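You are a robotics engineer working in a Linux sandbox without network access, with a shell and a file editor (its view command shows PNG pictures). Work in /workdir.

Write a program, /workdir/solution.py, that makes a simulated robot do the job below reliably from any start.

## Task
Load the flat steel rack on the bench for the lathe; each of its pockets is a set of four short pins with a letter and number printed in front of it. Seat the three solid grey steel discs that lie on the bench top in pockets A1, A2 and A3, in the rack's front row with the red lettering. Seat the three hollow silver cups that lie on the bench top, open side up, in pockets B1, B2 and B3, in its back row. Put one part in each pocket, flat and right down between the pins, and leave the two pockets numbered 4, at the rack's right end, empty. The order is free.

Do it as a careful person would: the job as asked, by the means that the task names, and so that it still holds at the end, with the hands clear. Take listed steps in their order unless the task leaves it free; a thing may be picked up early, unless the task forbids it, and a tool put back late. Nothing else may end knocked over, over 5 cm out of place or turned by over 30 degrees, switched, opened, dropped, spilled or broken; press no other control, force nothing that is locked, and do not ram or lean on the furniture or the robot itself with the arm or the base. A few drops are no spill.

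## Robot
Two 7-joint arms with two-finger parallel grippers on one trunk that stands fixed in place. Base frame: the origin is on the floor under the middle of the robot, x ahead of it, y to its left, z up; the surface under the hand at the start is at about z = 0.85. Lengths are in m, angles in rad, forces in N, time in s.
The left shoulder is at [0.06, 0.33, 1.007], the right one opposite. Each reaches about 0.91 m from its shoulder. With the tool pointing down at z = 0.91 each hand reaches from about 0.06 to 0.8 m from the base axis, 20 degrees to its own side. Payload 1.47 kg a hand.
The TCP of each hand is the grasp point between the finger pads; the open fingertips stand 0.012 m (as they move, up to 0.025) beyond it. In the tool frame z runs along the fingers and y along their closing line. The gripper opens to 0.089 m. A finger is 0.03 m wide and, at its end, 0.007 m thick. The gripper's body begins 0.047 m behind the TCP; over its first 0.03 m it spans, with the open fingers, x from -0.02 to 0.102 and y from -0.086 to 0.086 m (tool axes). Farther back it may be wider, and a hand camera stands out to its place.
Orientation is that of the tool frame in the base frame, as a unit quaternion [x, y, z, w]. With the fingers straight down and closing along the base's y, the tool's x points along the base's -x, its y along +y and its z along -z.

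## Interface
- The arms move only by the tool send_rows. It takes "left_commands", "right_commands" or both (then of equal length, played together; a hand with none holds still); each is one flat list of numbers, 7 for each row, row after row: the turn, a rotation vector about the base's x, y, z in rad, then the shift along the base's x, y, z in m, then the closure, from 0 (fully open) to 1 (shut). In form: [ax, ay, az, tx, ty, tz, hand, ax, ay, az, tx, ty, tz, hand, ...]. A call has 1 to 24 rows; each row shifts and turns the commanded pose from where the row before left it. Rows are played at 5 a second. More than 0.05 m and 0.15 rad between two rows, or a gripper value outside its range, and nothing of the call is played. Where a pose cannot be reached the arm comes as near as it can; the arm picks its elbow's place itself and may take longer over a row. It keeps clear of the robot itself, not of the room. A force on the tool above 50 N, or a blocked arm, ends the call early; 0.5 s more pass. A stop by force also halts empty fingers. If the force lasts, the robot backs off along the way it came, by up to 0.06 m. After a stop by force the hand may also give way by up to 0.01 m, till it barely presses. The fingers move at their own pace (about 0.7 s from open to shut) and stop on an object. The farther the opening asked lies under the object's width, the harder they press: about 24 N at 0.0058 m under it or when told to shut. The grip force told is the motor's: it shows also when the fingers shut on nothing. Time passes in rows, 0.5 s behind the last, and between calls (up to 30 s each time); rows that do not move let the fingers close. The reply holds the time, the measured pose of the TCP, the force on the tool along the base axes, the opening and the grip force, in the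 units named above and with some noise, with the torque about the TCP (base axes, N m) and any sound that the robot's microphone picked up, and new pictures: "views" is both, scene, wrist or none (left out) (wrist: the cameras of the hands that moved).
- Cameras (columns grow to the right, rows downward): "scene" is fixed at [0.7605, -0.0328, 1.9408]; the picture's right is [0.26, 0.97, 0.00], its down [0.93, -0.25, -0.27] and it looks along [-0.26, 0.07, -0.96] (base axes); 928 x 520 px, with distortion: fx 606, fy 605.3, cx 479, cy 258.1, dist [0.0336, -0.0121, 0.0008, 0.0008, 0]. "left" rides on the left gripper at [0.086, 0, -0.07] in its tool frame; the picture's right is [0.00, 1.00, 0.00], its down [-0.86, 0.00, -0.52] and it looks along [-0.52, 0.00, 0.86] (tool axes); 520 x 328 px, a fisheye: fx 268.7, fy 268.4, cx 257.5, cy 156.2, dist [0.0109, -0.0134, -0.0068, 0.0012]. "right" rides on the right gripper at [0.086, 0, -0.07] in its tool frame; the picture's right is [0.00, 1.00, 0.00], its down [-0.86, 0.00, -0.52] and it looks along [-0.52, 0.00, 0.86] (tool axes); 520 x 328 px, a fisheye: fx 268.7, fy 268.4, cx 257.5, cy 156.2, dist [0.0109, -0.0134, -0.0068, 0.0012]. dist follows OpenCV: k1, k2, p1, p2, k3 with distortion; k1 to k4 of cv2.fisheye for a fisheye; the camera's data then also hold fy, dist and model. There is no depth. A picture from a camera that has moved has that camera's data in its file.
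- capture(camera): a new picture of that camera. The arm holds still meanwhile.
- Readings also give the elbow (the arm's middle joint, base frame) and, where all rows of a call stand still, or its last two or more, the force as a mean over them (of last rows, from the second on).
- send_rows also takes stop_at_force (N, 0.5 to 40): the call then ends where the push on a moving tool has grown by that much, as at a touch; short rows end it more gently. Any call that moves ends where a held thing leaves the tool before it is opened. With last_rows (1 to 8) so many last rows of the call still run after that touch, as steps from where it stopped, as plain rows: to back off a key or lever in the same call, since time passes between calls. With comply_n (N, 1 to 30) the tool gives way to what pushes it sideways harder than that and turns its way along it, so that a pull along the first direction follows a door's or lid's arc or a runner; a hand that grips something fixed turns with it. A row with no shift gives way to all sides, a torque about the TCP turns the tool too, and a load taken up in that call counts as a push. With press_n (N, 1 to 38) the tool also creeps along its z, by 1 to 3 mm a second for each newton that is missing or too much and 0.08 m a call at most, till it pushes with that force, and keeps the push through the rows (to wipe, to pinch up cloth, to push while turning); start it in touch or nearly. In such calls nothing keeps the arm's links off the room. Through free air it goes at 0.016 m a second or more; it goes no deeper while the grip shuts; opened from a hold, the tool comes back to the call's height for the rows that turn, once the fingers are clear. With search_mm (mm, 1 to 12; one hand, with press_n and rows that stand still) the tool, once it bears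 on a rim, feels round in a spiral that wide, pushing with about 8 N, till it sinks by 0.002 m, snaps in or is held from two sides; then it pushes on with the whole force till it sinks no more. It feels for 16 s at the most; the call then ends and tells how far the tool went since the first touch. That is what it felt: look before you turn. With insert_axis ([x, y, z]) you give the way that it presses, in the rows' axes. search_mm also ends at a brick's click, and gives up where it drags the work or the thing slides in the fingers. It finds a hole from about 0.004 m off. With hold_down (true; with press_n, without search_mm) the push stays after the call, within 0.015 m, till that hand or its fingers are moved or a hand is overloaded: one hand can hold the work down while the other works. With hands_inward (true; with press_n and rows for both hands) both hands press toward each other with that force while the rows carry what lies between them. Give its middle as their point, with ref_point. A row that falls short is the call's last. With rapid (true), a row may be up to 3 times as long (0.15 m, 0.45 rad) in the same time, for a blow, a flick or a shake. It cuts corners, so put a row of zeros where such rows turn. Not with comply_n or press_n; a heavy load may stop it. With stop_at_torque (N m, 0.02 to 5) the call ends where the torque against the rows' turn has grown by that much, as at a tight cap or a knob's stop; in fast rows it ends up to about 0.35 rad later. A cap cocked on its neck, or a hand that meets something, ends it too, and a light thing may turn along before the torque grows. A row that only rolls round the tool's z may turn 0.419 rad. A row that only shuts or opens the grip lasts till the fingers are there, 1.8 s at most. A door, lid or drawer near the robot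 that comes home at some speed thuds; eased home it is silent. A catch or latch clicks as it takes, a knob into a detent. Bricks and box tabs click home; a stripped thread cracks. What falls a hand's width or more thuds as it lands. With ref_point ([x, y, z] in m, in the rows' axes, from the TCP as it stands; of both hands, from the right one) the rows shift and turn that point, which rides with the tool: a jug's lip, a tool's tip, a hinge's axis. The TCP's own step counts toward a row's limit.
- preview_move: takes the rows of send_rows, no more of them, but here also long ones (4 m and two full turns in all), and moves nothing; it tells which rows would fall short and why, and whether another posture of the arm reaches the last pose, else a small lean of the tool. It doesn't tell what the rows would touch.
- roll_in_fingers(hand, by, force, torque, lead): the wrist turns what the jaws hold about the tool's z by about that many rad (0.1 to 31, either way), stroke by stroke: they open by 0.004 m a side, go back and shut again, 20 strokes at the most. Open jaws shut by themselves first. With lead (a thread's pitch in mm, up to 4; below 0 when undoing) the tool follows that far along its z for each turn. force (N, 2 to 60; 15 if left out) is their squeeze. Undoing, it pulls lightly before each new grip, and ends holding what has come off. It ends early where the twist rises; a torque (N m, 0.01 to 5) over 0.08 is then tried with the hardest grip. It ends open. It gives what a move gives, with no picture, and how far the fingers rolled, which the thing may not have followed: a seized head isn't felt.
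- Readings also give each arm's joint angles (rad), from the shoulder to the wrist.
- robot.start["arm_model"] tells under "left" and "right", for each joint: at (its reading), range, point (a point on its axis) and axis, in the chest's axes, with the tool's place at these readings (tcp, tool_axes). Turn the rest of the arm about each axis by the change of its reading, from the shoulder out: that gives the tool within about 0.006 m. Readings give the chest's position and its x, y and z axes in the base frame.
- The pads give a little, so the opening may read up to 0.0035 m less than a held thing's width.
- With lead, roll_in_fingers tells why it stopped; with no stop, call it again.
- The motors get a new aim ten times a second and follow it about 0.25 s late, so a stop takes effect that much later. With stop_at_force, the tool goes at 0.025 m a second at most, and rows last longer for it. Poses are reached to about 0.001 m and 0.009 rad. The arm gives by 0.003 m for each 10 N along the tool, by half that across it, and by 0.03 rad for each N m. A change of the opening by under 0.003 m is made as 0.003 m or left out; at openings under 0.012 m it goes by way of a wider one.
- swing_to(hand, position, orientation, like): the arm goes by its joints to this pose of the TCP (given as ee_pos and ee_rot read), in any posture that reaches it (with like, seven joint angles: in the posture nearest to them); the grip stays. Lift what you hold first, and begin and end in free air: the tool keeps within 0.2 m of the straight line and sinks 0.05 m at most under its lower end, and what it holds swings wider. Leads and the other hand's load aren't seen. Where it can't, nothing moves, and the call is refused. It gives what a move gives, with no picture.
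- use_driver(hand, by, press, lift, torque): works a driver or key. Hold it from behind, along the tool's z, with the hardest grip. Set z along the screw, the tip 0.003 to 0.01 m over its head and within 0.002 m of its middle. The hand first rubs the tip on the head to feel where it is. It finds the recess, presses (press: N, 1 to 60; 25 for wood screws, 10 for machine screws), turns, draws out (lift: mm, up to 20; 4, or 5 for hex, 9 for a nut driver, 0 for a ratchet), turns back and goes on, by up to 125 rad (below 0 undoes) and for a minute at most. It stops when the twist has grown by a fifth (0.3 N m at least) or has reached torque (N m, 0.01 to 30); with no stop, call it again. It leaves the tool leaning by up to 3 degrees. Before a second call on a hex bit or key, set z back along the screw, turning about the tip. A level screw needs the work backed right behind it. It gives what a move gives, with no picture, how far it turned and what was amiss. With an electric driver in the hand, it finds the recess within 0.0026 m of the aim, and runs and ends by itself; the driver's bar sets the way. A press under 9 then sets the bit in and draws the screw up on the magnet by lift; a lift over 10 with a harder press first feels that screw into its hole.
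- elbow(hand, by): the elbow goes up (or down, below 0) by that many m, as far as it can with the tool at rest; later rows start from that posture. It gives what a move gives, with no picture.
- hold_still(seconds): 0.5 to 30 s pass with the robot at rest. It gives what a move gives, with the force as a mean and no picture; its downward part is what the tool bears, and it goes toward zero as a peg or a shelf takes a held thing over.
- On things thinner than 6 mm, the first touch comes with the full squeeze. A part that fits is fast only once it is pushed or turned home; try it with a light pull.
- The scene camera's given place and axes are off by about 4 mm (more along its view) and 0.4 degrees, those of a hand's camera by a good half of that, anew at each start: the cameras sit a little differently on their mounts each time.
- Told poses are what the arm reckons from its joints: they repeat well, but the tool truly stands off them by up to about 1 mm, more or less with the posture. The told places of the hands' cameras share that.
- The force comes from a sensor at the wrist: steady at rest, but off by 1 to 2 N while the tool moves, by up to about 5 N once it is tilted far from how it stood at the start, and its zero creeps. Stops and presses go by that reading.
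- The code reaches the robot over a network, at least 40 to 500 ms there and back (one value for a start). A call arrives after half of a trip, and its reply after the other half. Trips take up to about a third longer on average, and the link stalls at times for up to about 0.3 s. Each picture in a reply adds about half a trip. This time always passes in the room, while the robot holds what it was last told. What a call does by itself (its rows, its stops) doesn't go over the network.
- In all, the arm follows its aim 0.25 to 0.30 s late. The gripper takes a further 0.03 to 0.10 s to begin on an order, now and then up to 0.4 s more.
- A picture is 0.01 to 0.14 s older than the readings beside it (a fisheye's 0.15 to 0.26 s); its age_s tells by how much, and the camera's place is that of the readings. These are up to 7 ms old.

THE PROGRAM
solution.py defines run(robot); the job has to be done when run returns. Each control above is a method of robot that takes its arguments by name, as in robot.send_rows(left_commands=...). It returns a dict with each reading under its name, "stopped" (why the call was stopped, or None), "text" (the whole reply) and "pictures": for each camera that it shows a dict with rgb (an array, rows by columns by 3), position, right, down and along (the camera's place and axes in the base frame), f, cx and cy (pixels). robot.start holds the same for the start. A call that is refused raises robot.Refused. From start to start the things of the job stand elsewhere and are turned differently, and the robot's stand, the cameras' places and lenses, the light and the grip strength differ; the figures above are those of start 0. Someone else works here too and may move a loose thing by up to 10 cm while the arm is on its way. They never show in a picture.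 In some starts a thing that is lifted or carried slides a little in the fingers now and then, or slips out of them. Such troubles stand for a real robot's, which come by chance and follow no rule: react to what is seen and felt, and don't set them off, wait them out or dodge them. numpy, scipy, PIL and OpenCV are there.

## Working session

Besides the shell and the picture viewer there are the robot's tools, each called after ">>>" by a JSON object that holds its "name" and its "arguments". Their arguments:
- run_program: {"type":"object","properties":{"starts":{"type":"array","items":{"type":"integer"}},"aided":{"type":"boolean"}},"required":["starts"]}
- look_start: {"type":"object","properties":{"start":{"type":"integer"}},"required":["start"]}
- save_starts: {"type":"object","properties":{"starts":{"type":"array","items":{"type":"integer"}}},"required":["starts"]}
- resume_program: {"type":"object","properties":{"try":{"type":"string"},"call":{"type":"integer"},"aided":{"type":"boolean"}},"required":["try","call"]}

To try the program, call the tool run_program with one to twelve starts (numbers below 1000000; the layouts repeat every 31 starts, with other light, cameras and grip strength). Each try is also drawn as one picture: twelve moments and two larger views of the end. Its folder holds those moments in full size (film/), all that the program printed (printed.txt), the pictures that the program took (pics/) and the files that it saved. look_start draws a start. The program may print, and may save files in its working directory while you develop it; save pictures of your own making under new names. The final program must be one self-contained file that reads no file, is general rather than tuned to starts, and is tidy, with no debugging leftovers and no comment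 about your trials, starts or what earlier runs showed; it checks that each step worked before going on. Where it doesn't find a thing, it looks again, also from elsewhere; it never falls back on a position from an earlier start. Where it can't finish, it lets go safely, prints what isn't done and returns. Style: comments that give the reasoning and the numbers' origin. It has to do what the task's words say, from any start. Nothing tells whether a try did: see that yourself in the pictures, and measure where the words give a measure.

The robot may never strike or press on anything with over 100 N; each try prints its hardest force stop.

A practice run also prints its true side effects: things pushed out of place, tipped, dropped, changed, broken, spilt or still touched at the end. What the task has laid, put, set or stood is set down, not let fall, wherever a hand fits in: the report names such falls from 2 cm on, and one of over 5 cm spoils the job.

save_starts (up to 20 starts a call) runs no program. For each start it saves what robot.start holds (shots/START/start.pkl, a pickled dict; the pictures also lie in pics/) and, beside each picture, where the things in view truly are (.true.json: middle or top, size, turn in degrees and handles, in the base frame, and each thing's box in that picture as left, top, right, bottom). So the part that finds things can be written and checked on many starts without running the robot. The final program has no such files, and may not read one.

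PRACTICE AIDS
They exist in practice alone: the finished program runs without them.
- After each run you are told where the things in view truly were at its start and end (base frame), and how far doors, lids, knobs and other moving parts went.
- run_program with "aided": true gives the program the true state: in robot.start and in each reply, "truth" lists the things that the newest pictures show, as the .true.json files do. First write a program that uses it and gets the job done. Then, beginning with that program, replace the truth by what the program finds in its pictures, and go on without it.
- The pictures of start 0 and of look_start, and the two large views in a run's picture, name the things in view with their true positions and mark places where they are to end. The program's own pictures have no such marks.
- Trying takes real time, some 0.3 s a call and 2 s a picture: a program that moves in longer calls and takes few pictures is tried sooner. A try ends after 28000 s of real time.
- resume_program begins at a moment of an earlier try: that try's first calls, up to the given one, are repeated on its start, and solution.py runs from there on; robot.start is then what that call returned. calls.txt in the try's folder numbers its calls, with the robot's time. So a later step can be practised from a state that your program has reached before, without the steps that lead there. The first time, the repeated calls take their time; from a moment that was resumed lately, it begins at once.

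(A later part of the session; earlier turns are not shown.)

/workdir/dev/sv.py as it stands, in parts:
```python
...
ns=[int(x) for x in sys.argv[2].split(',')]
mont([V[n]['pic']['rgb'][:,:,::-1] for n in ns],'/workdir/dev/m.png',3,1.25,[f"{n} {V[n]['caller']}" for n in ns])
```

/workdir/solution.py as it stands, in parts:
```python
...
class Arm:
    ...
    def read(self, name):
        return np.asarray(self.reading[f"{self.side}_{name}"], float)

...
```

>>> {"name": "run_program", "arguments": {"starts": [31006,62006,38,20005,40001,50002,60003,70004,80005,90006,123456,654321], "aided": false}}

```text
start 31006: the program ran to its end; ended at 552 s after 348 calls; force stops 0; side effects: none; picture: runs/026_start31006/film.png
truly, at the start (base frame, m): turned bearing cup middle [0.601, -0.318, 0.863], turned -135.0 degrees; rack pocket b1 top [0.658, -0.566, 0.862], turned -135.0 degrees; turned bearing cup middle [0.488, -0.431, 0.863], turned -135.0 degrees; rack pocket b2 top [0.58, -0.643, 0.862], turned -135.0 degrees; turned bearing cup middle [0.375, -0.544, 0.863], turned -135.0 degrees; rack pocket b3 top [0.502, -0.721, 0.862], turned -135.0 degrees; steel billet middle [0.478, -0.243, 0.864], turned 81.0 degrees; rack pocket a1 top [0.587, -0.495, 0.862], turned -135.0 degrees; steel billet middle [0.355, -0.296, 0.864], turned 158.0 degrees; rack pocket a2 top [0.509, -0.573, 0.862], turned -135.0 degrees; steel billet middle [0.253, -0.396, 0.864], turned -16.0 degrees; rack pocket a3 top [0.431, -0.65, 0.862], turned -135.0 degrees; parts scale tare button middle [0.668, -0.377, 0.869], slid to -0.0 (shut 0.0, open 0.002); gauge plunger middle [0.251, -0.916, 1.06], slid to -0.0 (shut 0.0, open 0.08)
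truly, at the end (base frame, m): turned bearing cup middle [0.658, -0.566, 0.875], turned -132.0 degrees; rack pocket b1 top [0.658, -0.566, 0.862], turned -135.0 degrees; turned bearing cup middle [0.581, -0.644, 0.875], turned -135.0 degrees; rack pocket b2 top [0.58, -0.643, 0.862], turned -135.0 degrees; turned bearing cup middle [0.503, -0.722, 0.875], turned -135.0 degrees; rack pocket b3 top [0.502, -0.721, 0.862], turned -135.0 degrees; steel billet middle [0.588, -0.495, 0.876], turned 81.0 degrees; rack pocket a1 top [0.587, -0.495, 0.862], turned -135.0 degrees; steel billet middle [0.51, -0.573, 0.876], turned 132.0 degrees; rack pocket a2 top [0.509, -0.573, 0.862], turned -135.0 degrees; steel billet middle [0.433, -0.651, 0.876], turned 58.0 degrees; rack pocket a3 top [0.431, -0.65, 0.862], turned -135.0 degrees
truly, parts that move: parts scale tare button slides from 0 (shut) to 2 (open) mm: -0 at the start, -0 to -0 on the way, -0 at the end; gauge plunger slides from 0 (shut) to 80 (open) mm: -0 at the start, -0 to -0 on the way, -0 at the end; spray bottle trigger turns from 0 (shut) to 20 (open) degrees: -0 at the start, -0 to -0 on the way, -0 at the end; left bench drawer slides from 0 (shut) to 380 (open) mm: 0 at the start, 0 to 0 on the way, 0 at the end; right bench drawer slides from 0 (shut) to 380 (open) mm: 0 at the start, 0 to 0 on the way, 0 at the end
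Trying again: the right hand was stopped in row 6 (right hand): the held thing left the tool; the commanded pose is now the measured one
Trying again: the right hand was stopped in row 4 (right hand): the held thing left the tool; the commanded pose is now the measured one
Trying again: the right hand was stopped in row 4 (right hand): the held thing left the tool; the commanded pose is now the measured one
Trying again: the disc is no longer where it was seen
Trying again: the right hand was stopped in row 8 (right hand): the held thing left the tool; the commanded pose is now the measured one
All six parts are seated.

start 62006: the program ran to its end; ended at 408 s after 238 calls; force stops 0; side effects: none; picture: runs/026_start62006/film.png
truly, at the start (base frame, m): turned bearing cup middle [0.601, -0.318, 0.863], turned -135.0 degrees; rack pocket b1 top [0.658, -0.566, 0.862], turned -135.0 degrees; turned bearing cup middle [0.488, -0.431, 0.863], turned -135.0 degrees; rack pocket b2 top [0.58, -0.643, 0.862], turned -135.0 degrees; turned bearing cup middle [0.375, -0.544, 0.863], turned -135.0 degrees; rack pocket b3 top [0.502, -0.721, 0.862], turned -135.0 degrees; steel billet middle [0.478, -0.243, 0.864], turned 81.0 degrees; rack pocket a1 top [0.587, -0.495, 0.862], turned -135.0 degrees; steel billet middle [0.355, -0.296, 0.864], turned 158.0 degrees; rack pocket a2 top [0.509, -0.573, 0.862], turned -135.0 degrees; steel billet middle [0.253, -0.396, 0.864], turned -16.0 degrees; rack pocket a3 top [0.431, -0.65, 0.862], turned -135.0 degrees; parts scale tare button middle [0.668, -0.377, 0.869], slid to -0.0 (shut 0.0, open 0.002)
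truly, at the end (base frame, m): turned bearing cup middle [0.658, -0.566, 0.875], turned -134.0 degrees; rack pocket b1 top [0.658, -0.566, 0.862], turned -135.0 degrees; turned bearing cup middle [0.581, -0.644, 0.875], turned -134.0 degrees; rack pocket b2 top [0.58, -0.643, 0.862], turned -135.0 degrees; turned bearing cup middle [0.502, -0.722, 0.875], turned -134.0 degrees; rack pocket b3 top [0.502, -0.721, 0.862], turned -135.0 degrees; steel billet middle [0.588, -0.495, 0.876], turned 81.0 degrees; rack pocket a1 top [0.587, -0.495, 0.862], turned -135.0 degrees; steel billet middle [0.51, -0.573, 0.876], turned 159.0 degrees; rack pocket a2 top [0.509, -0.573, 0.862], turned -135.0 degrees; steel billet middle [0.432, -0.651, 0.876], turned 58.0 degrees; rack pocket a3 top [0.431, -0.65, 0.862], turned -135.0 degrees
truly, parts that move: parts scale tare button slides from 0 (shut) to 2 (open) mm: -0 at the start, -0 to -0 on the way, -0 at the end; gauge plunger slides from 0 (shut) to 80 (open) mm: -0 at the start, -0 to -0 on the way, -0 at the end; spray bottle trigger turns from 0 (shut) to 20 (open) degrees: -0 at the start, -0 to -0 on the way, -0 at the end; left bench drawer slides from 0 (shut) to 380 (open) mm: 0 at the start, 0 to 0 on the way, 0 at the end
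All six parts are seated.

start 38: the program ran to its end; ended at 453 s after 275 calls; force stops 0; side effects: none; picture: runs/026_start38/film.png
truly, at the start (base frame, m): turned bearing cup middle [0.5, 0.2, 0.863], turned -90.0 degrees; rack pocket b1 top [0.715, 0.065, 0.862], turned -90.0 degrees; turned bearing cup middle [0.5, 0.04, 0.863], turned -90.0 degrees; rack pocket b2 top [0.715, -0.045, 0.862], turned -90.0 degrees; turned bearing cup middle [0.5, -0.12, 0.863], turned -90.0 degrees; rack pocket b3 top [0.715, -0.155, 0.862], turned -90.0 degrees; steel billet middle [0.332, 0.325, 0.864], turned -58.0 degrees; rack pocket a1 top [0.615, 0.065, 0.862], turned -90.0 degrees; steel billet middle [0.308, 0.054, 0.864], turned 2.0 degrees; rack pocket a2 top [0.615, -0.045, 0.862], turned -90.0 degrees; steel billet middle [0.41, -0.061, 0.864], turned -9.0 degrees; rack pocket a3 top [0.615, -0.155, 0.862], turned -90.0 degrees; parts scale tare button middle [0.589, 0.205, 0.869], slid to -0.0 (shut 0.0, open 0.002); parts scale middle [0.675, 0.26, 0.859], turned -90.0 degrees
truly, at the end (base frame, m): turned bearing cup middle [0.716, 0.065, 0.875], turned -82.0 degrees; rack pocket b1 top [0.715, 0.065, 0.862], turned -90.0 degrees; turned bearing cup middle [0.716, -0.045, 0.875], turned -90.0 degrees; rack pocket b2 top [0.715, -0.045, 0.862], turned -90.0 degrees; turned bearing cup middle [0.716, -0.154, 0.875], turned -90.0 degrees; rack pocket b3 top [0.715, -0.155, 0.862], turned -90.0 degrees; steel billet middle [0.616, 0.064, 0.876], turned 10.0 degrees; rack pocket a1 top [0.615, 0.065, 0.862], turned -90.0 degrees; steel billet middle [0.615, -0.045, 0.876], turned 2.0 degrees; rack pocket a2 top [0.615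, -0.045, 0.862], turned -90.0 degrees; steel billet middle [0.615, -0.154, 0.876], turned -8.0 degrees; rack pocket a3 top [0.615, -0.155, 0.862], turned -90.0 degrees
truly, parts that move: parts scale tare button slides from 0 (shut) to 2 (open) mm: -0 at the start, -0 to -0 on the way, -0 at the end; left bench drawer slides from 0 (shut) to 380 (open) mm: 0 at the start, 0 to 0 on the way, 0 at the end; gauge plunger slides from 0 (shut) to 80 (open) mm: -0 at the start, -0 to -0 on the way, -0 at the end; right bench drawer slides from 0 (shut) to 380 (open) mm: 0 at the start, 0 to 0 on the way, 0 at the end; press ram slides from 0 (shut) to 72 (open) mm: -0 at the start, -0 to -0 on the way, -0 at the end
Trying again: the left hand was stopped in row 1 (left hand): the held thing left the tool; the commanded pose is now the measured one
Trying again: the left hand was stopped in row 6 (left hand): the held thing left the tool; the commanded pose is now the measured one
All six parts are seated.

start 20005: the program ran to its end; ended at 402 s after 276 calls; force stops 0; side effects: none; picture: runs/026_start20005/film.png
truly, at the start (base frame, m): turned bearing cup middle [0.5, 0.15, 0.863], turned -90.0 degrees; rack pocket b1 top [0.715, 0.015, 0.862], turned -90.0 degrees; turned bearing cup middle [0.5, -0.01, 0.863], turned -90.0 degrees; rack pocket b2 top [0.715, -0.095, 0.862], turned -90.0 degrees; turned bearing cup middle [0.5, -0.17, 0.863], turned -90.0 degrees; rack pocket b3 top [0.715, -0.205, 0.862], turned -90.0 degrees; steel billet middle [0.47, 0.07, 0.864], turned 167.0 degrees; rack pocket a1 top [0.615, 0.015, 0.862], turned -90.0 degrees; steel billet middle [0.369, -0.158, 0.864], turned -134.0 degrees; rack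 pocket a2 top [0.615, -0.095, 0.862], turned -90.0 degrees; steel billet middle [0.402, -0.341, 0.864], turned -179.0 degrees; rack pocket a3 top [0.615, -0.205, 0.862], turned -90.0 degrees; parts scale tare button middle [0.589, 0.155, 0.869], slid to -0.0 (shut 0.0, open 0.002); gauge plunger middle [0.675, -0.52, 1.06], slid to -0.0 (shut 0.0, open 0.08); parts scale middle [0.675, 0.21, 0.859], turned -90.0 degrees
truly, at the end (base frame, m): turned bearing cup middle [0.715, 0.015, 0.875], turned -105.0 degrees; rack pocket b1 top [0.715, 0.015, 0.862], turned -90.0 degrees; turned bearing cup middle [0.715, -0.095, 0.875], turned -61.0 degrees; rack pocket b2 top [0.715, -0.095, 0.862], turned -90.0 degrees; turned bearing cup middle [0.716, -0.205, 0.875], turned -89.0 degrees; rack pocket b3 top [0.715, -0.205, 0.862], turned -90.0 degrees; steel billet middle [0.615, 0.015, 0.876], turned 167.0 degrees; rack pocket a1 top [0.615, 0.015, 0.862], turned -90.0 degrees; steel billet middle [0.615, -0.095, 0.876], turned -134.0 degrees; rack pocket a2 top [0.615, -0.095, 0.862], turned -90.0 degrees; steel billet middle [0.615, -0.206, 0.876], turned -163.0 degrees; rack pocket a3 top [0.615, -0.205, 0.862], turned -90.0 degrees
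truly, parts that move: parts scale tare button slides from 0 (shut) to 2 (open) mm: -0 at the start, -0 to -0 on the way, -0 at the end; gauge plunger slides from 0 (shut) to 80 (open) mm: -0 at the start, -0 to -0 on the way, -0 at the end; left bench drawer slides from 0 (shut) to 380 (open) mm: 0 at the start, 0 to 0 on the way, 0 at the end; right bench drawer slides from 0 (shut) to 380 (open) mm: 0 at the start, 0 to 0 on the way, 0 at the end; spray bottle trigger turns from 0 (shut) to 20 (open) degrees: -0 at the start, -0 to -0 on the way, -0 at the end
Trying again: the right hand was stopped in row 6 (right hand): the held thing left the tool; the commanded pose is now the measured one
Trying again: the right hand was stopped in row 8 (right hand): the held thing left the tool; the commanded pose is now the measured one
All six parts are seated.

start 40001: the program ran to its end; ended at 509 s after 257 calls; force stops 0; side effects: none; picture: runs/026_start40001/film.png
truly, at the start (base frame, m): turned bearing cup middle [0.55, 0.2, 0.863], turned -90.0 degrees; rack pocket b1 top [0.765, 0.065, 0.862], turned -90.0 degrees; turned bearing cup middle [0.55, 0.04, 0.863], turned -90.0 degrees; rack pocket b2 top [0.765, -0.045, 0.862], turned -90.0 degrees; turned bearing cup middle [0.55, -0.12, 0.863], turned -90.0 degrees; rack pocket b3 top [0.765, -0.155, 0.862], turned -90.0 degrees; steel billet middle [0.462, 0.087, 0.864], turned -156.0 degrees; rack pocket a1 top [0.665, 0.065, 0.862], turned -90.0 degrees; steel billet middle [0.362, -0.023, 0.864], turned 7.0 degrees; rack pocket a2 top [0.665, -0.045, 0.862], turned -90.0 degrees; steel billet middle [0.436, -0.108, 0.864], turned 103.0 degrees; rack pocket a3 top [0.665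, -0.155, 0.862], turned -90.0 degrees; parts scale tare button middle [0.639, 0.205, 0.869], slid to -0.0 (shut 0.0, open 0.002)
truly, at the end (base frame, m): turned bearing cup middle [0.766, 0.065, 0.875], turned -136.0 degrees; rack pocket b1 top [0.765, 0.065, 0.862], turned -90.0 degrees; turned bearing cup middle [0.766, -0.045, 0.875], turned -116.0 degrees; rack pocket b2 top [0.765, -0.045, 0.862], turned -90.0 degrees; turned bearing cup middle [0.766, -0.155, 0.875], turned -90.0 degrees; rack pocket b3 top [0.765, -0.155, 0.862], turned -90.0 degrees; steel billet middle [0.666, 0.065, 0.876], turned -156.0 degrees; rack pocket a1 top [0.665, 0.065, 0.862], turned -90.0 degrees; steel billet middle [0.665, -0.045, 0.876], turned 7.0 degrees; rack pocket a2 top [0.665, -0.045, 0.862], turned -90.0 degrees; steel billet middle [0.666, -0.155, 0.876], turned 103.0 degrees; rack pocket a3 top [0.665, -0.155, 0.862], turned -90.0 degrees
truly, parts that move: parts scale tare button slides from 0 (shut) to 2 (open) mm: -0 at the start, -0 to -0 on the way, -0 at the end; left bench drawer slides from 0 (shut) to 380 (open) mm: 0 at the start, 0 to 0 on the way, 0 at the end; gauge plunger slides from 0 (shut) to 80 (open) mm: -0 at the start, -0 to -0 on the way, -0 at the end; right bench drawer slides from 0 (shut) to 380 (open) mm: 0 at the start, 0 to 0 on the way, 0 at the end; spray bottle trigger turns from 0 (shut) to 20 (open) degrees: -0 at the start, -0 to -0 on the way, -0 at the end
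Trying again: the cup is no longer where it was seen
All six parts are seated.

start 50002: the program ran to its end; ended at 498 s after 252 calls; force stops 0; side effects: none; picture: runs/026_start50002/film.png
truly, at the start (base frame, m): turned bearing cup middle [0.55, 0.15, 0.863], turned -90.0 degrees; rack pocket b1 top [0.765, 0.015, 0.862], turned -90.0 degrees; turned bearing cup middle [0.55, -0.01, 0.863], turned -90.0 degrees; rack pocket b2 top [0.765, -0.095, 0.862], turned -90.0 degrees; turned bearing cup middle [0.55, -0.17, 0.863], turned -90.0 degrees; rack pocket b3 top [0.765, -0.205, 0.862], turned -90.0 degrees; steel billet middle [0.412, 0.133, 0.864], turned -102.0 degrees; rack pocket a1 top [0.665, 0.015, 0.862], turned -90.0 degrees; steel billet middle [0.465, -0.043, 0.864], turned 138.0 degrees; rack pocket a2 top [0.665, -0.095, 0.862], turned -90.0 degrees; steel billet middle [0.523, -0.473, 0.864], turned 115.0 degrees; rack pocket a3 top [0.665, -0.205, 0.862], turned -90.0 degrees; pass tray middle [0.695, 0.455, 0.877], turned -90.0 degrees
truly, at the end (base frame, m): turned bearing cup middle [0.766, 0.015, 0.875], turned -89.0 degrees; rack pocket b1 top [0.765, 0.015, 0.862], turned -90.0 degrees; turned bearing cup middle [0.766, -0.094, 0.875], turned -89.0 degrees; rack pocket b2 top [0.765, -0.095, 0.862], turned -90.0 degrees; turned bearing cup middle [0.766, -0.205, 0.875], turned -90.0 degrees; rack pocket b3 top [0.765, -0.205, 0.862], turned -90.0 degrees; steel billet middle [0.666, 0.016, 0.876], turned -101.0 degrees; rack pocket a1 top [0.665, 0.015, 0.862], turned -90.0 degrees; steel billet middle [0.665, -0.095, 0.876], turned 139.0 degrees; rack pocket a2 top [0.665, -0.095, 0.862],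 turned -90.0 degrees; steel billet middle [0.665, -0.205, 0.876], turned 112.0 degrees; rack pocket a3 top [0.665, -0.205, 0.862], turned -90.0 degrees
truly, parts that move: gauge plunger slides from 0 (shut) to 80 (open) mm: -0 at the start, -0 to -0 on the way, -0 at the end; right bench drawer slides from 0 (shut) to 380 (open) mm: 0 at the start, 0 to 0 on the way, 0 at the end; parts scale tare button slides from 0 (shut) to 2 (open) mm: -0 at the start, -0 to -0 on the way, -0 at the end; spray bottle trigger turns from 0 (shut) to 20 (open) degrees: -0 at the start, -0 to -0 on the way, -0 at the end; left bench drawer slides from 0 (shut) to 380 (open) mm: 0 at the start, 0 to 0 on the way, 0 at the end; press ram slides from 0 (shut) to 72 (open) mm: -0 at the start, -0 to -0 on the way, -0 at the end
Trying again: the right hand was stopped in row 4 (right hand): the held thing left the tool; the commanded pose is now the measured one
All six parts are seated.

start 60003: the program ran to its end; ended at 391 s after 232 calls; force stops 0; side effects: none; picture: runs/026_start60003/film.png
truly, at the start (base frame, m): turned bearing cup middle [0.45, 0.1, 0.863], turned -90.0 degrees; rack pocket b1 top [0.665, -0.035, 0.862], turned -90.0 degrees; turned bearing cup middle [0.45, -0.06, 0.863], turned -90.0 degrees; rack pocket b2 top [0.665, -0.145, 0.862], turned -90.0 degrees; turned bearing cup middle [0.45, -0.22, 0.863], turned -90.0 degrees; rack pocket b3 top [0.665, -0.255, 0.862], turned -90.0 degrees; steel billet middle [0.267, 0.03, 0.864], turned 65.0 degrees; rack pocket a1 top [0.565, -0.035, 0.862], turned -90.0 degrees; steel billet middle [0.296, -0.081, 0.864], turned -2.0 degrees; rack pocket a2 top [0.565, -0.145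, 0.862], turned -90.0 degrees; steel billet middle [0.32, -0.457, 0.864], turned 91.0 degrees; rack pocket a3 top [0.565, -0.255, 0.862], turned -90.0 degrees; parts scale tare button middle [0.539, 0.105, 0.869], slid to -0.0 (shut 0.0, open 0.002); parts scale middle [0.625, 0.16, 0.859], turned -90.0 degrees; gauge plunger middle [0.625, -0.57, 1.06], slid to -0.0 (shut 0.0, open 0.08); left bench drawer middle [0.432, 0.176, 0.713], slid to 0.0 (shut 0.0, open 0.38)
truly, at the end (base frame, m): turned bearing cup middle [0.666, -0.035, 0.875], turned -90.0 degrees; rack pocket b1 top [0.665, -0.035, 0.862], turned -90.0 degrees; turned bearing cup middle [0.666, -0.145, 0.875], turned -90.0 degrees; rack pocket b2 top [0.665, -0.145, 0.862], turned -90.0 degrees; turned bearing cup middle [0.665, -0.255, 0.875], turned -61.0 degrees; rack pocket b3 top [0.665, -0.255, 0.862], turned -90.0 degrees; steel billet middle [0.565, -0.034, 0.876], turned 66.0 degrees; rack pocket a1 top [0.565, -0.035, 0.862], turned -90.0 degrees; steel billet middle [0.565, -0.145, 0.876], turned -2.0 degrees; rack pocket a2 top [0.565, -0.145, 0.862], turned -90.0 degrees; steel billet middle [0.566, -0.254, 0.876], turned 57.0 degrees; rack pocket a3 top [0.565, -0.255, 0.862], turned -90.0 degrees
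truly, parts that move: parts scale tare button slides from 0 (shut) to 2 (open) mm: -0 at the start, -0 to -0 on the way, -0 at the end; gauge plunger slides from 0 (shut) to 80 (open) mm: -0 at the start, -0 to -0 on the way, -0 at the end; left bench drawer slides from 0 (shut) to 380 (open) mm: 0 at the start, 0 to 0 on the way, 0 at the end; right bench drawer slides from 0 (shut) to 380 (open) mm: 0 at the start, 0 to 0 on the way, 0 at the end; press ram slides from 0 (shut) to 72 (open) mm: -0 at the start, -0 to -0 on the way, -0 at the end
Trying again: the cup is no longer where it was seen
All six parts are seated.

start 70004: the program ran to its end; ended at 336 s after 217 calls; force stops 0; side effects: none; picture: runs/026_start70004/film.png
truly, at the start (base frame, m): turned bearing cup middle [0.601, -0.318, 0.863], turned -135.0 degrees; rack pocket b1 top [0.658, -0.566, 0.862], turned -135.0 degrees; turned bearing cup middle [0.488, -0.431, 0.863], turned -135.0 degrees; rack pocket b2 top [0.58, -0.643, 0.862], turned -135.0 degrees; turned bearing cup middle [0.375, -0.544, 0.863], turned -135.0 degrees; rack pocket b3 top [0.502, -0.721, 0.862], turned -135.0 degrees; steel billet middle [0.478, -0.243, 0.864], turned 81.0 degrees; rack pocket a1 top [0.587, -0.495, 0.862], turned -135.0 degrees; steel billet middle [0.355, -0.296, 0.864], turned 158.0 degrees; rack pocket a2 top [0.509, -0.573, 0.862], turned -135.0 degrees; steel billet middle [0.253, -0.396, 0.864], turned -16.0 degrees; rack pocket a3 top [0.431, -0.65, 0.862], turned -135.0 degrees; parts scale tare button middle [0.668, -0.377, 0.869], slid to -0.0 (shut 0.0, open 0.002)
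truly, at the end (base frame, m): turned bearing cup middle [0.658, -0.565, 0.875], turned -134.0 degrees; rack pocket b1 top [0.658, -0.566, 0.862], turned -135.0 degrees; turned bearing cup middle [0.58, -0.643, 0.875], turned -135.0 degrees; rack pocket b2 top [0.58, -0.643, 0.862], turned -135.0 degrees; turned bearing cup middle [0.503, -0.722, 0.875], turned -135.0 degrees; rack pocket b3 top [0.502, -0.721, 0.862], turned -135.0 degrees; steel billet middle [0.588, -0.495, 0.876], turned 81.0 degrees; rack pocket a1 top [0.587, -0.495, 0.862], turned -135.0 degrees; steel billet middle [0.51, -0.573, 0.876], turned 158.0 degrees; rack pocket a2 top [0.509, -0.573, 0.862], turned -135.0 degrees; steel billet middle [0.431, -0.652, 0.876], turned 59.0 degrees; rack pocket a3 top [0.431, -0.65, 0.862], turned -135.0 degrees
truly, parts that move: parts scale tare button slides from 0 (shut) to 2 (open) mm: -0 at the start, -0 to -0 on the way, -0 at the end; gauge plunger slides from 0 (shut) to 80 (open) mm: -0 at the start, -0 to -0 on the way, -0 at the end; spray bottle trigger turns from 0 (shut) to 20 (open) degrees: -0 at the start, -0 to -0 on the way, -0 at the end; left bench drawer slides from 0 (shut) to 380 (open) mm: 0 at the start, 0 to 0 on the way, 0 at the end
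All six parts are seated.

start 80005: the program ran to its end; ended at 542 s after 275 calls; force stops 0; side effects: none; picture: runs/026_start80005/film.png
truly, at the start (base frame, m): turned bearing cup middle [0.45, 0.1, 0.863], turned -90.0 degrees; rack pocket b1 top [0.665, -0.035, 0.862], turned -90.0 degrees; turned bearing cup middle [0.45, -0.06, 0.863], turned -90.0 degrees; rack pocket b2 top [0.665, -0.145, 0.862], turned -90.0 degrees; turned bearing cup middle [0.45, -0.22, 0.863], turned -90.0 degrees; rack pocket b3 top [0.665, -0.255, 0.862], turned -90.0 degrees; steel billet middle [0.358, 0.042, 0.864], turned 72.0 degrees; rack pocket a1 top [0.565, -0.035, 0.862], turned -90.0 degrees; steel billet middle [0.3, -0.177, 0.864], turned 20.0 degrees; rack pocket a2 top [0.565, -0.145, 0.862], turned -90.0 degrees; steel billet middle [0.448, -0.333, 0.864], turned 69.0 degrees; rack pocket a3 top [0.565, -0.255, 0.862], turned -90.0 degrees; parts scale tare button middle [0.539, 0.105, 0.869], slid to -0.0 (shut 0.0, open 0.002); parts scale middle [0.625, 0.16, 0.859], turned -90.0 degrees; left bench drawer middle [0.432, 0.176, 0.713], slid to 0.0 (shut 0.0, open 0.38); coolant sample beaker middle [0.775, 0.06, 0.888], turned -90.0 degrees
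truly, at the end (base frame, m): turned bearing cup middle [0.666, -0.035, 0.875], turned -90.0 degrees; rack pocket b1 top [0.665, -0.035, 0.862], turned -90.0 degrees; turned bearing cup middle [0.666, -0.145, 0.875], turned -90.0 degrees; rack pocket b2 top [0.665, -0.145, 0.862], turned -90.0 degrees; turned bearing cup middle [0.666, -0.255, 0.875], turned -58.0 degrees; rack pocket b3 top [0.665, -0.255, 0.862], turned -90.0 degrees; steel billet middle [0.566, -0.035, 0.876], turned 72.0 degrees; rack pocket a1 top [0.565, -0.035, 0.862], turned -90.0 degrees; steel billet middle [0.566, -0.145, 0.876], turned 52.0 degrees; rack pocket a2 top [0.565, -0.145, 0.862], turned -90.0 degrees; steel billet middle [0.566, -0.255, 0.876], turned 68.0 degrees; rack pocket a3 top [0.565, -0.255, 0.862], turned -90.0 degrees
truly, parts that move: parts scale tare button slides from 0 (shut) to 2 (open) mm: -0 at the start, -0 to -0 on the way, -0 at the end; left bench drawer slides from 0 (shut) to 380 (open) mm: 0 at the start, 0 to 0 on the way, 0 at the end; gauge plunger slides from 0 (shut) to 80 (open) mm: -0 at the start, -0 to -0 on the way, -0 at the end; right bench drawer slides from 0 (shut) to 380 (open) mm: 0 at the start, 0 to 0 on the way, 0 at the end; press ram slides from 0 (shut) to 72 (open) mm: -0 at the start, -0 to -0 on the way, -0 at the end; spray bottle trigger turns from 0 (shut) to 20 (open) degrees: -0 at the start, -0 to -0 on the way, -0 at the end
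Trying again: the cup is no longer where it was seen
Trying again: the right hand was stopped in row 8 (right hand): the held thing left the tool; the commanded pose is now the measured one
All six parts are seated.

start 90006: the program ran to its end; ended at 431 s after 238 calls; force stops 0; side effects: none; picture: runs/026_start90006/film.png
truly, at the start (base frame, m): turned bearing cup middle [0.55, 0.2, 0.863], turned -90.0 degrees; rack pocket b1 top [0.765, 0.065, 0.862], turned -90.0 degrees; turned bearing cup middle [0.55, 0.04, 0.863], turned -90.0 degrees; rack pocket b2 top [0.765, -0.045, 0.862], turned -90.0 degrees; turned bearing cup middle [0.55, -0.12, 0.863], turned -90.0 degrees; rack pocket b3 top [0.765, -0.155, 0.862], turned -90.0 degrees; steel billet middle [0.451, 0.321, 0.864], turned -79.0 degrees; rack pocket a1 top [0.665, 0.065, 0.862], turned -90.0 degrees; steel billet middle [0.485, -0.264, 0.864], turned -88.0 degrees; rack pocket a2 top [0.665, -0.045, 0.862], turned -90.0 degrees; steel billet middle [0.511, -0.367, 0.864], turned 143.0 degrees; rack pocket a3 top [0.665, -0.155, 0.862], turned -90.0 degrees; pass tray middle [0.695, 0.505, 0.877], turned -90.0 degrees
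truly, at the end (base frame, m): turned bearing cup middle [0.765, 0.065, 0.875], turned -91.0 degrees; rack pocket b1 top [0.765, 0.065, 0.862], turned -90.0 degrees; turned bearing cup middle [0.765, -0.045, 0.875], turned -90.0 degrees; rack pocket b2 top [0.765, -0.045, 0.862], turned -90.0 degrees; turned bearing cup middle [0.766, -0.155, 0.875], turned -90.0 degrees; rack pocket b3 top [0.765, -0.155, 0.862], turned -90.0 degrees; steel billet middle [0.666, 0.064, 0.876], turned -78.0 degrees; rack pocket a1 top [0.665, 0.065, 0.862], turned -90.0 degrees; steel billet middle [0.665, -0.045, 0.876], turned -87.0 degrees; rack pocket a2 top [0.665, -0.045, 0.862], turned -90.0 degrees; steel billet middle [0.666, -0.155, 0.876], turned 143.0 degrees; rack pocket a3 top [0.665, -0.155, 0.862], turned -90.0 degrees
truly, parts that move: gauge plunger slides from 0 (shut) to 80 (open) mm: -0 at the start, -0 to -0 on the way, -0 at the end; right bench drawer slides from 0 (shut) to 380 (open) mm: 0 at the start, 0 to 0 on the way, 0 at the end; parts scale tare button slides from 0 (shut) to 2 (open) mm: -0 at the start, -0 to -0 on the way, -0 at the end; spray bottle trigger turns from 0 (shut) to 20 (open) degrees: -0 at the start, -0 to -0 on the way, -0 at the end; left bench drawer slides from 0 (shut) to 380 (open) mm: 0 at the start, 0 to 0 on the way, 0 at the end
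All six parts are seated.

start 123456: the program ran to its end; ended at 460 s after 257 calls; force stops 0; side effects: none; picture: runs/026_start123456/film.png
truly, at the start (base frame, m): turned bearing cup middle [0.5, 0.2, 0.863], turned -90.0 degrees; rack pocket b1 top [0.715, 0.065, 0.862], turned -90.0 degrees; turned bearing cup middle [0.5, 0.04, 0.863], turned -90.0 degrees; rack pocket b2 top [0.715, -0.045, 0.862], turned -90.0 degrees; turned bearing cup middle [0.5, -0.12, 0.863], turned -90.0 degrees; rack pocket b3 top [0.715, -0.155, 0.862], turned -90.0 degrees; steel billet middle [0.411, 0.271, 0.864], turned -151.0 degrees; rack pocket a1 top [0.615, 0.065, 0.862], turned -90.0 degrees; steel billet middle [0.327, -0.154, 0.864], turned 128.0 degrees; rack pocket a2 top [0.615, -0.045, 0.862], turned -90.0 degrees; steel billet middle [0.427, -0.25, 0.864], turned 55.0 degrees; rack pocket a3 top [0.615, -0.155, 0.862], turned -90.0 degrees; parts scale tare button middle [0.589, 0.205, 0.869], slid to -0.0 (shut 0.0, open 0.002); parts scale middle [0.675, 0.26, 0.859], turned -90.0 degrees; left bench drawer middle [0.482, 0.276, 0.713], slid to 0.0 (shut 0.0, open 0.38); gauge plunger middle [0.675, -0.47, 1.06], slid to -0.0 (shut 0.0, open 0.08)
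truly, at the end (base frame, m): turned bearing cup middle [0.715, 0.065, 0.875], turned -90.0 degrees; rack pocket b1 top [0.715, 0.065, 0.862], turned -90.0 degrees; turned bearing cup middle [0.716, -0.046, 0.875], turned -90.0 degrees; rack pocket b2 top [0.715, -0.045, 0.862], turned -90.0 degrees; turned bearing cup middle [0.716, -0.155, 0.875], turned -90.0 degrees; rack pocket b3 top [0.715, -0.155, 0.862], turned -90.0 degrees; steel billet middle [0.616, 0.064, 0.876], turned -151.0 degrees; rack pocket a1 top [0.615, 0.065, 0.862], turned -90.0 degrees; steel billet middle [0.616, -0.045, 0.876], turned 130.0 degrees; rack pocket a2 top [0.615, -0.045, 0.862], turned -90.0 degrees; steel billet middle [0.615, -0.154, 0.876], turned 55.0 degrees; rack pocket a3 top [0.615, -0.155, 0.862], turned -90.0 degrees
truly, parts that move: parts scale tare button slides from 0 (shut) to 2 (open) mm: -0 at the start, -0 to -0 on the way, -0 at the end; left bench drawer slides from 0 (shut) to 380 (open) mm: 0 at the start, 0 to 0 on the way, 0 at the end; gauge plunger slides from 0 (shut) to 80 (open) mm: -0 at the start, -0 to -0 on the way, -0 at the end; right bench drawer slides from 0 (shut) to 380 (open) mm: 0 at the start, 0 to 0 on the way, 0 at the end; press ram slides from 0 (shut) to 72 (open) mm: -0 at the start, -0 to -0 on the way, -0 at the end
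Trying again: the right hand was stopped in row 9 (right hand): the held thing left the tool; the commanded pose is now the measured one
All six parts are seated.

start 654321: the program ran to its end; ended at 401 s after 222 calls; force stops 0; side effects: none; picture: runs/026_start654321/film.png
truly, at the start (base frame, m): turned bearing cup middle [0.5, 0.15, 0.863], turned -90.0 degrees; rack pocket b1 top [0.715, 0.015, 0.862], turned -90.0 degrees; turned bearing cup middle [0.5, -0.01, 0.863], turned -90.0 degrees; rack pocket b2 top [0.715, -0.095, 0.862], turned -90.0 degrees; turned bearing cup middle [0.5, -0.17, 0.863], turned -90.0 degrees; rack pocket b3 top [0.715, -0.205, 0.862], turned -90.0 degrees; steel billet middle [0.389, -0.06, 0.864], turned 128.0 degrees; rack pocket a1 top [0.615, 0.015, 0.862], turned -90.0 degrees; steel billet middle [0.374, -0.189, 0.864], turned -64.0 degrees; rack pocket a2 top [0.615, -0.095, 0.862], turned -90.0 degrees; steel billet middle [0.533, -0.423, 0.864], turned -45.0 degrees; rack pocket a3 top [0.615, -0.205, 0.862], turned -90.0 degrees; parts scale tare button middle [0.589, 0.155, 0.869], slid to -0.0 (shut 0.0, open 0.002); parts scale middle [0.675, 0.21, 0.859], turned -90.0 degrees; gauge plunger middle [0.675, -0.52, 1.06], slid to -0.0 (shut 0.0, open 0.08); coolant sample beaker middle [0.825, 0.11, 0.888], turned -90.0 degrees
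truly, at the end (base frame, m): turned bearing cup middle [0.716, 0.015, 0.875], turned -90.0 degrees; rack pocket b1 top [0.715, 0.015, 0.862], turned -90.0 degrees; turned bearing cup middle [0.715, -0.094, 0.875], turned -89.0 degrees; rack pocket b2 top [0.715, -0.095, 0.862], turned -90.0 degrees; turned bearing cup middle [0.716, -0.205, 0.875], turned -90.0 degrees; rack pocket b3 top [0.715, -0.205, 0.862], turned -90.0 degrees; steel billet middle [0.615, 0.015, 0.876], turned 128.0 degrees; rack pocket a1 top [0.615, 0.015, 0.862], turned -90.0 degrees; steel billet middle [0.615, -0.095, 0.876], turned -64.0 degrees; rack pocket a2 top [0.615, -0.095, 0.862], turned -90.0 degrees; steel billet middle [0.615, -0.205, 0.876], turned -45.0 degrees; rack pocket a3 top [0.615, -0.205, 0.862], turned -90.0 degrees
truly, parts that move: parts scale tare button slides from 0 (shut) to 2 (open) mm: -0 at the start, -0 to -0 on the way, -0 at the end; gauge plunger slides from 0 (shut) to 80 (open) mm: -0 at the start, -0 to -0 on the way, -0 at the end; left bench drawer slides from 0 (shut) to 380 (open) mm: 0 at the start, 0 to 0 on the way, 0 at the end; right bench drawer slides from 0 (shut) to 380 (open) mm: 0 at the start, 0 to 0 on the way, 0 at the end; spray bottle trigger turns from 0 (shut) to 20 (open) degrees: -0 at the start, -0 to -0 on the way, -0 at the end; press ram slides from 0 (shut) to 72 (open) mm: -0 at the start, -0 to -0 on the way, -0 at the end
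All six parts are seated.
```

```bash
cd /workdir; md5sum solution.py runs/026_start38/solution.py; python3 - <<'EOF'
import cv2, numpy as np, glob, ast, re
ims=[]
for d in sorted(glob.glob('runs/026_*')):
    f = sorted([p for p in glob.glob(d+'/pics/*.png') if 'scene' not in p], key=lambda p:int(p.split('/')[-1].split('_')[0]))[-3]
    im = cv2.imread(f)[:260]; cv2.putText(im, d.split('start')[1], (5,20), 0, 0.6, (0,255,255), 2); ims.append(im)
cv2.imwrite('dev/m.png', np.vstack([np.hstack(ims[i:i+3]) for i in range(0,12,3)]))
src=open('solution.py').read(); tree=ast.parse(src); names=set()
for n in ast.walk(tree):
    if isinstance(n,(ast.FunctionDef,ast.ClassDef)): names.add(n.name)
    if isinstance(n,ast.Name) and isinstance(n.ctx,ast.Store): names.add(n.id)
print('unused', [x for x in names if len(re.findall(r'\b'+x+r'\b',src))<2], 'dev words', re.findall(r'truth|open\(|pickle|DEV|trial', src))
EOF
grep -c -E "left the tool|left the fingers" runs/026_*/printed.txt | tr '\n' ' '; grep -c "no longer" runs/026_*/printed.txt | grep -vc ':0'
```

```text
18e9be163503231ca61ad2ea0a8f4385  solution.py
18e9be163503231ca61ad2ea0a8f4385  runs/026_start38/solution.py
unused [] dev words []
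runs/026_start123456/printed.txt:1 runs/026_start20005/printed.txt:2 runs/026_start31006/printed.txt:4 runs/026_start38/printed.txt:2 runs/026_start40001/printed.txt:0 runs/026_start50002/printed.txt:1 runs/026_start60003/printed.txt:0 runs/026_start62006/printed.txt:0 runs/026_start654321/printed.txt:0 runs/026_start70004/printed.txt:0 runs/026_start80005/printed.txt:1 runs/026_start90006/printed.txt:0 4
```

View /workdir/dev/m.png

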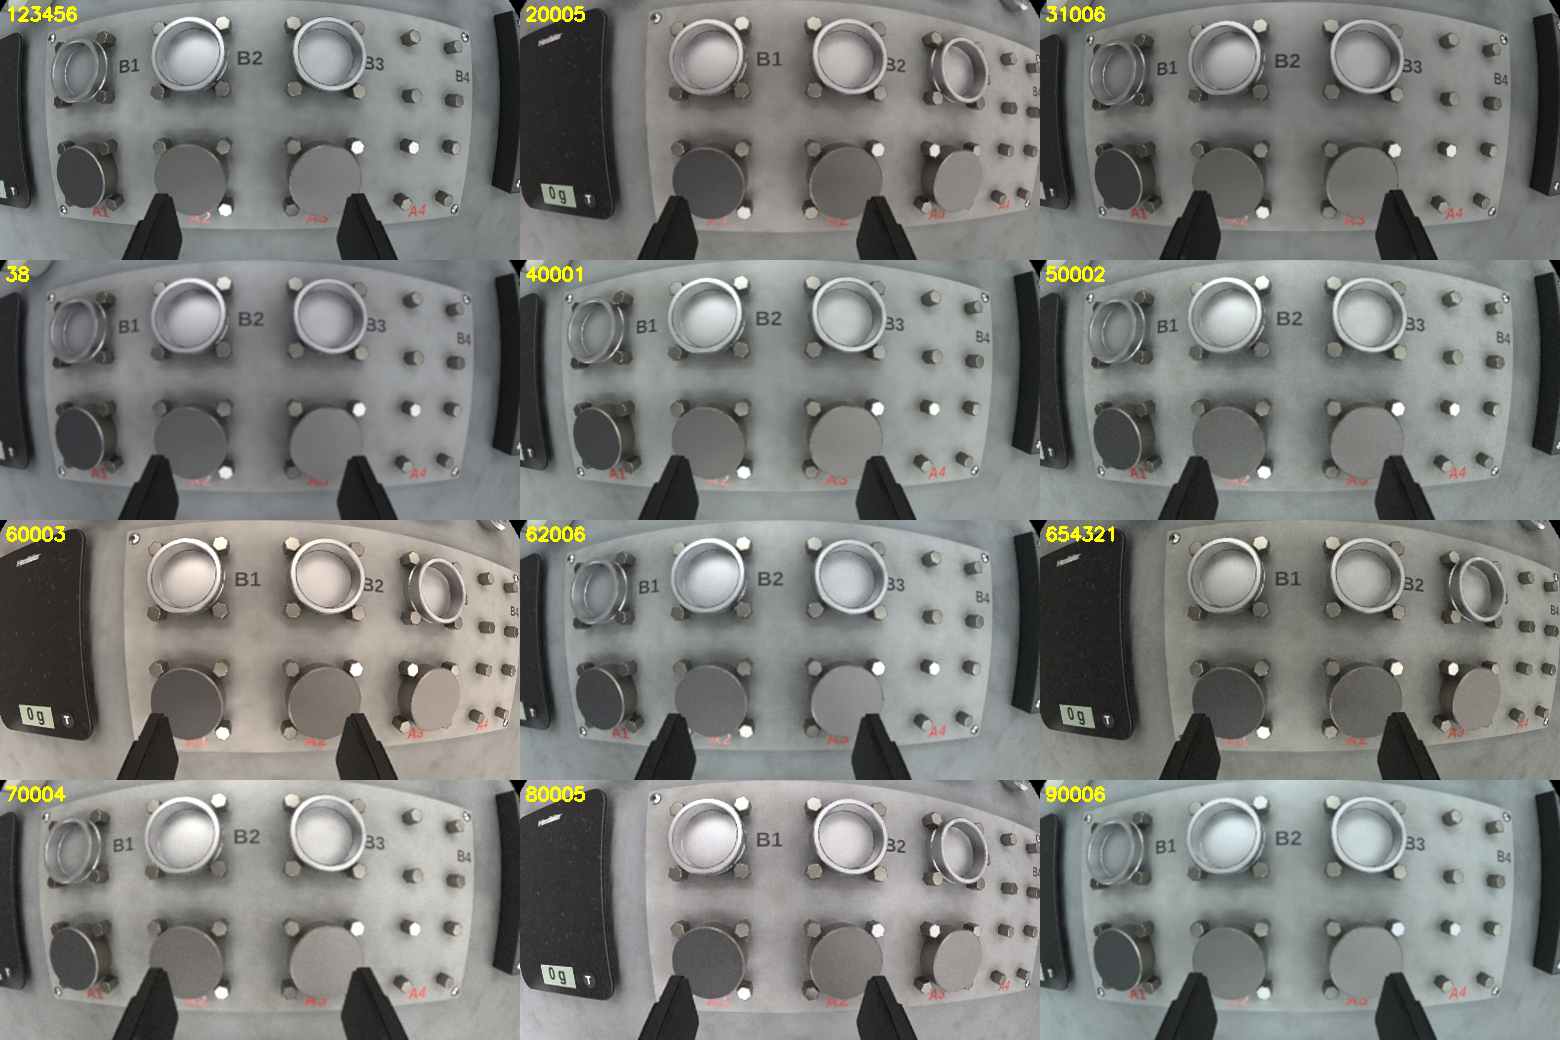

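```bash
cd /workdir && md5sum solution.py && python3 -c "import ast;ast.parse(open('solution.py').read());print('parses')" && wc -l solution.py
```

```text
18e9be163503231ca61ad2ea0a8f4385  solution.py
parses
1239 solution.py
```

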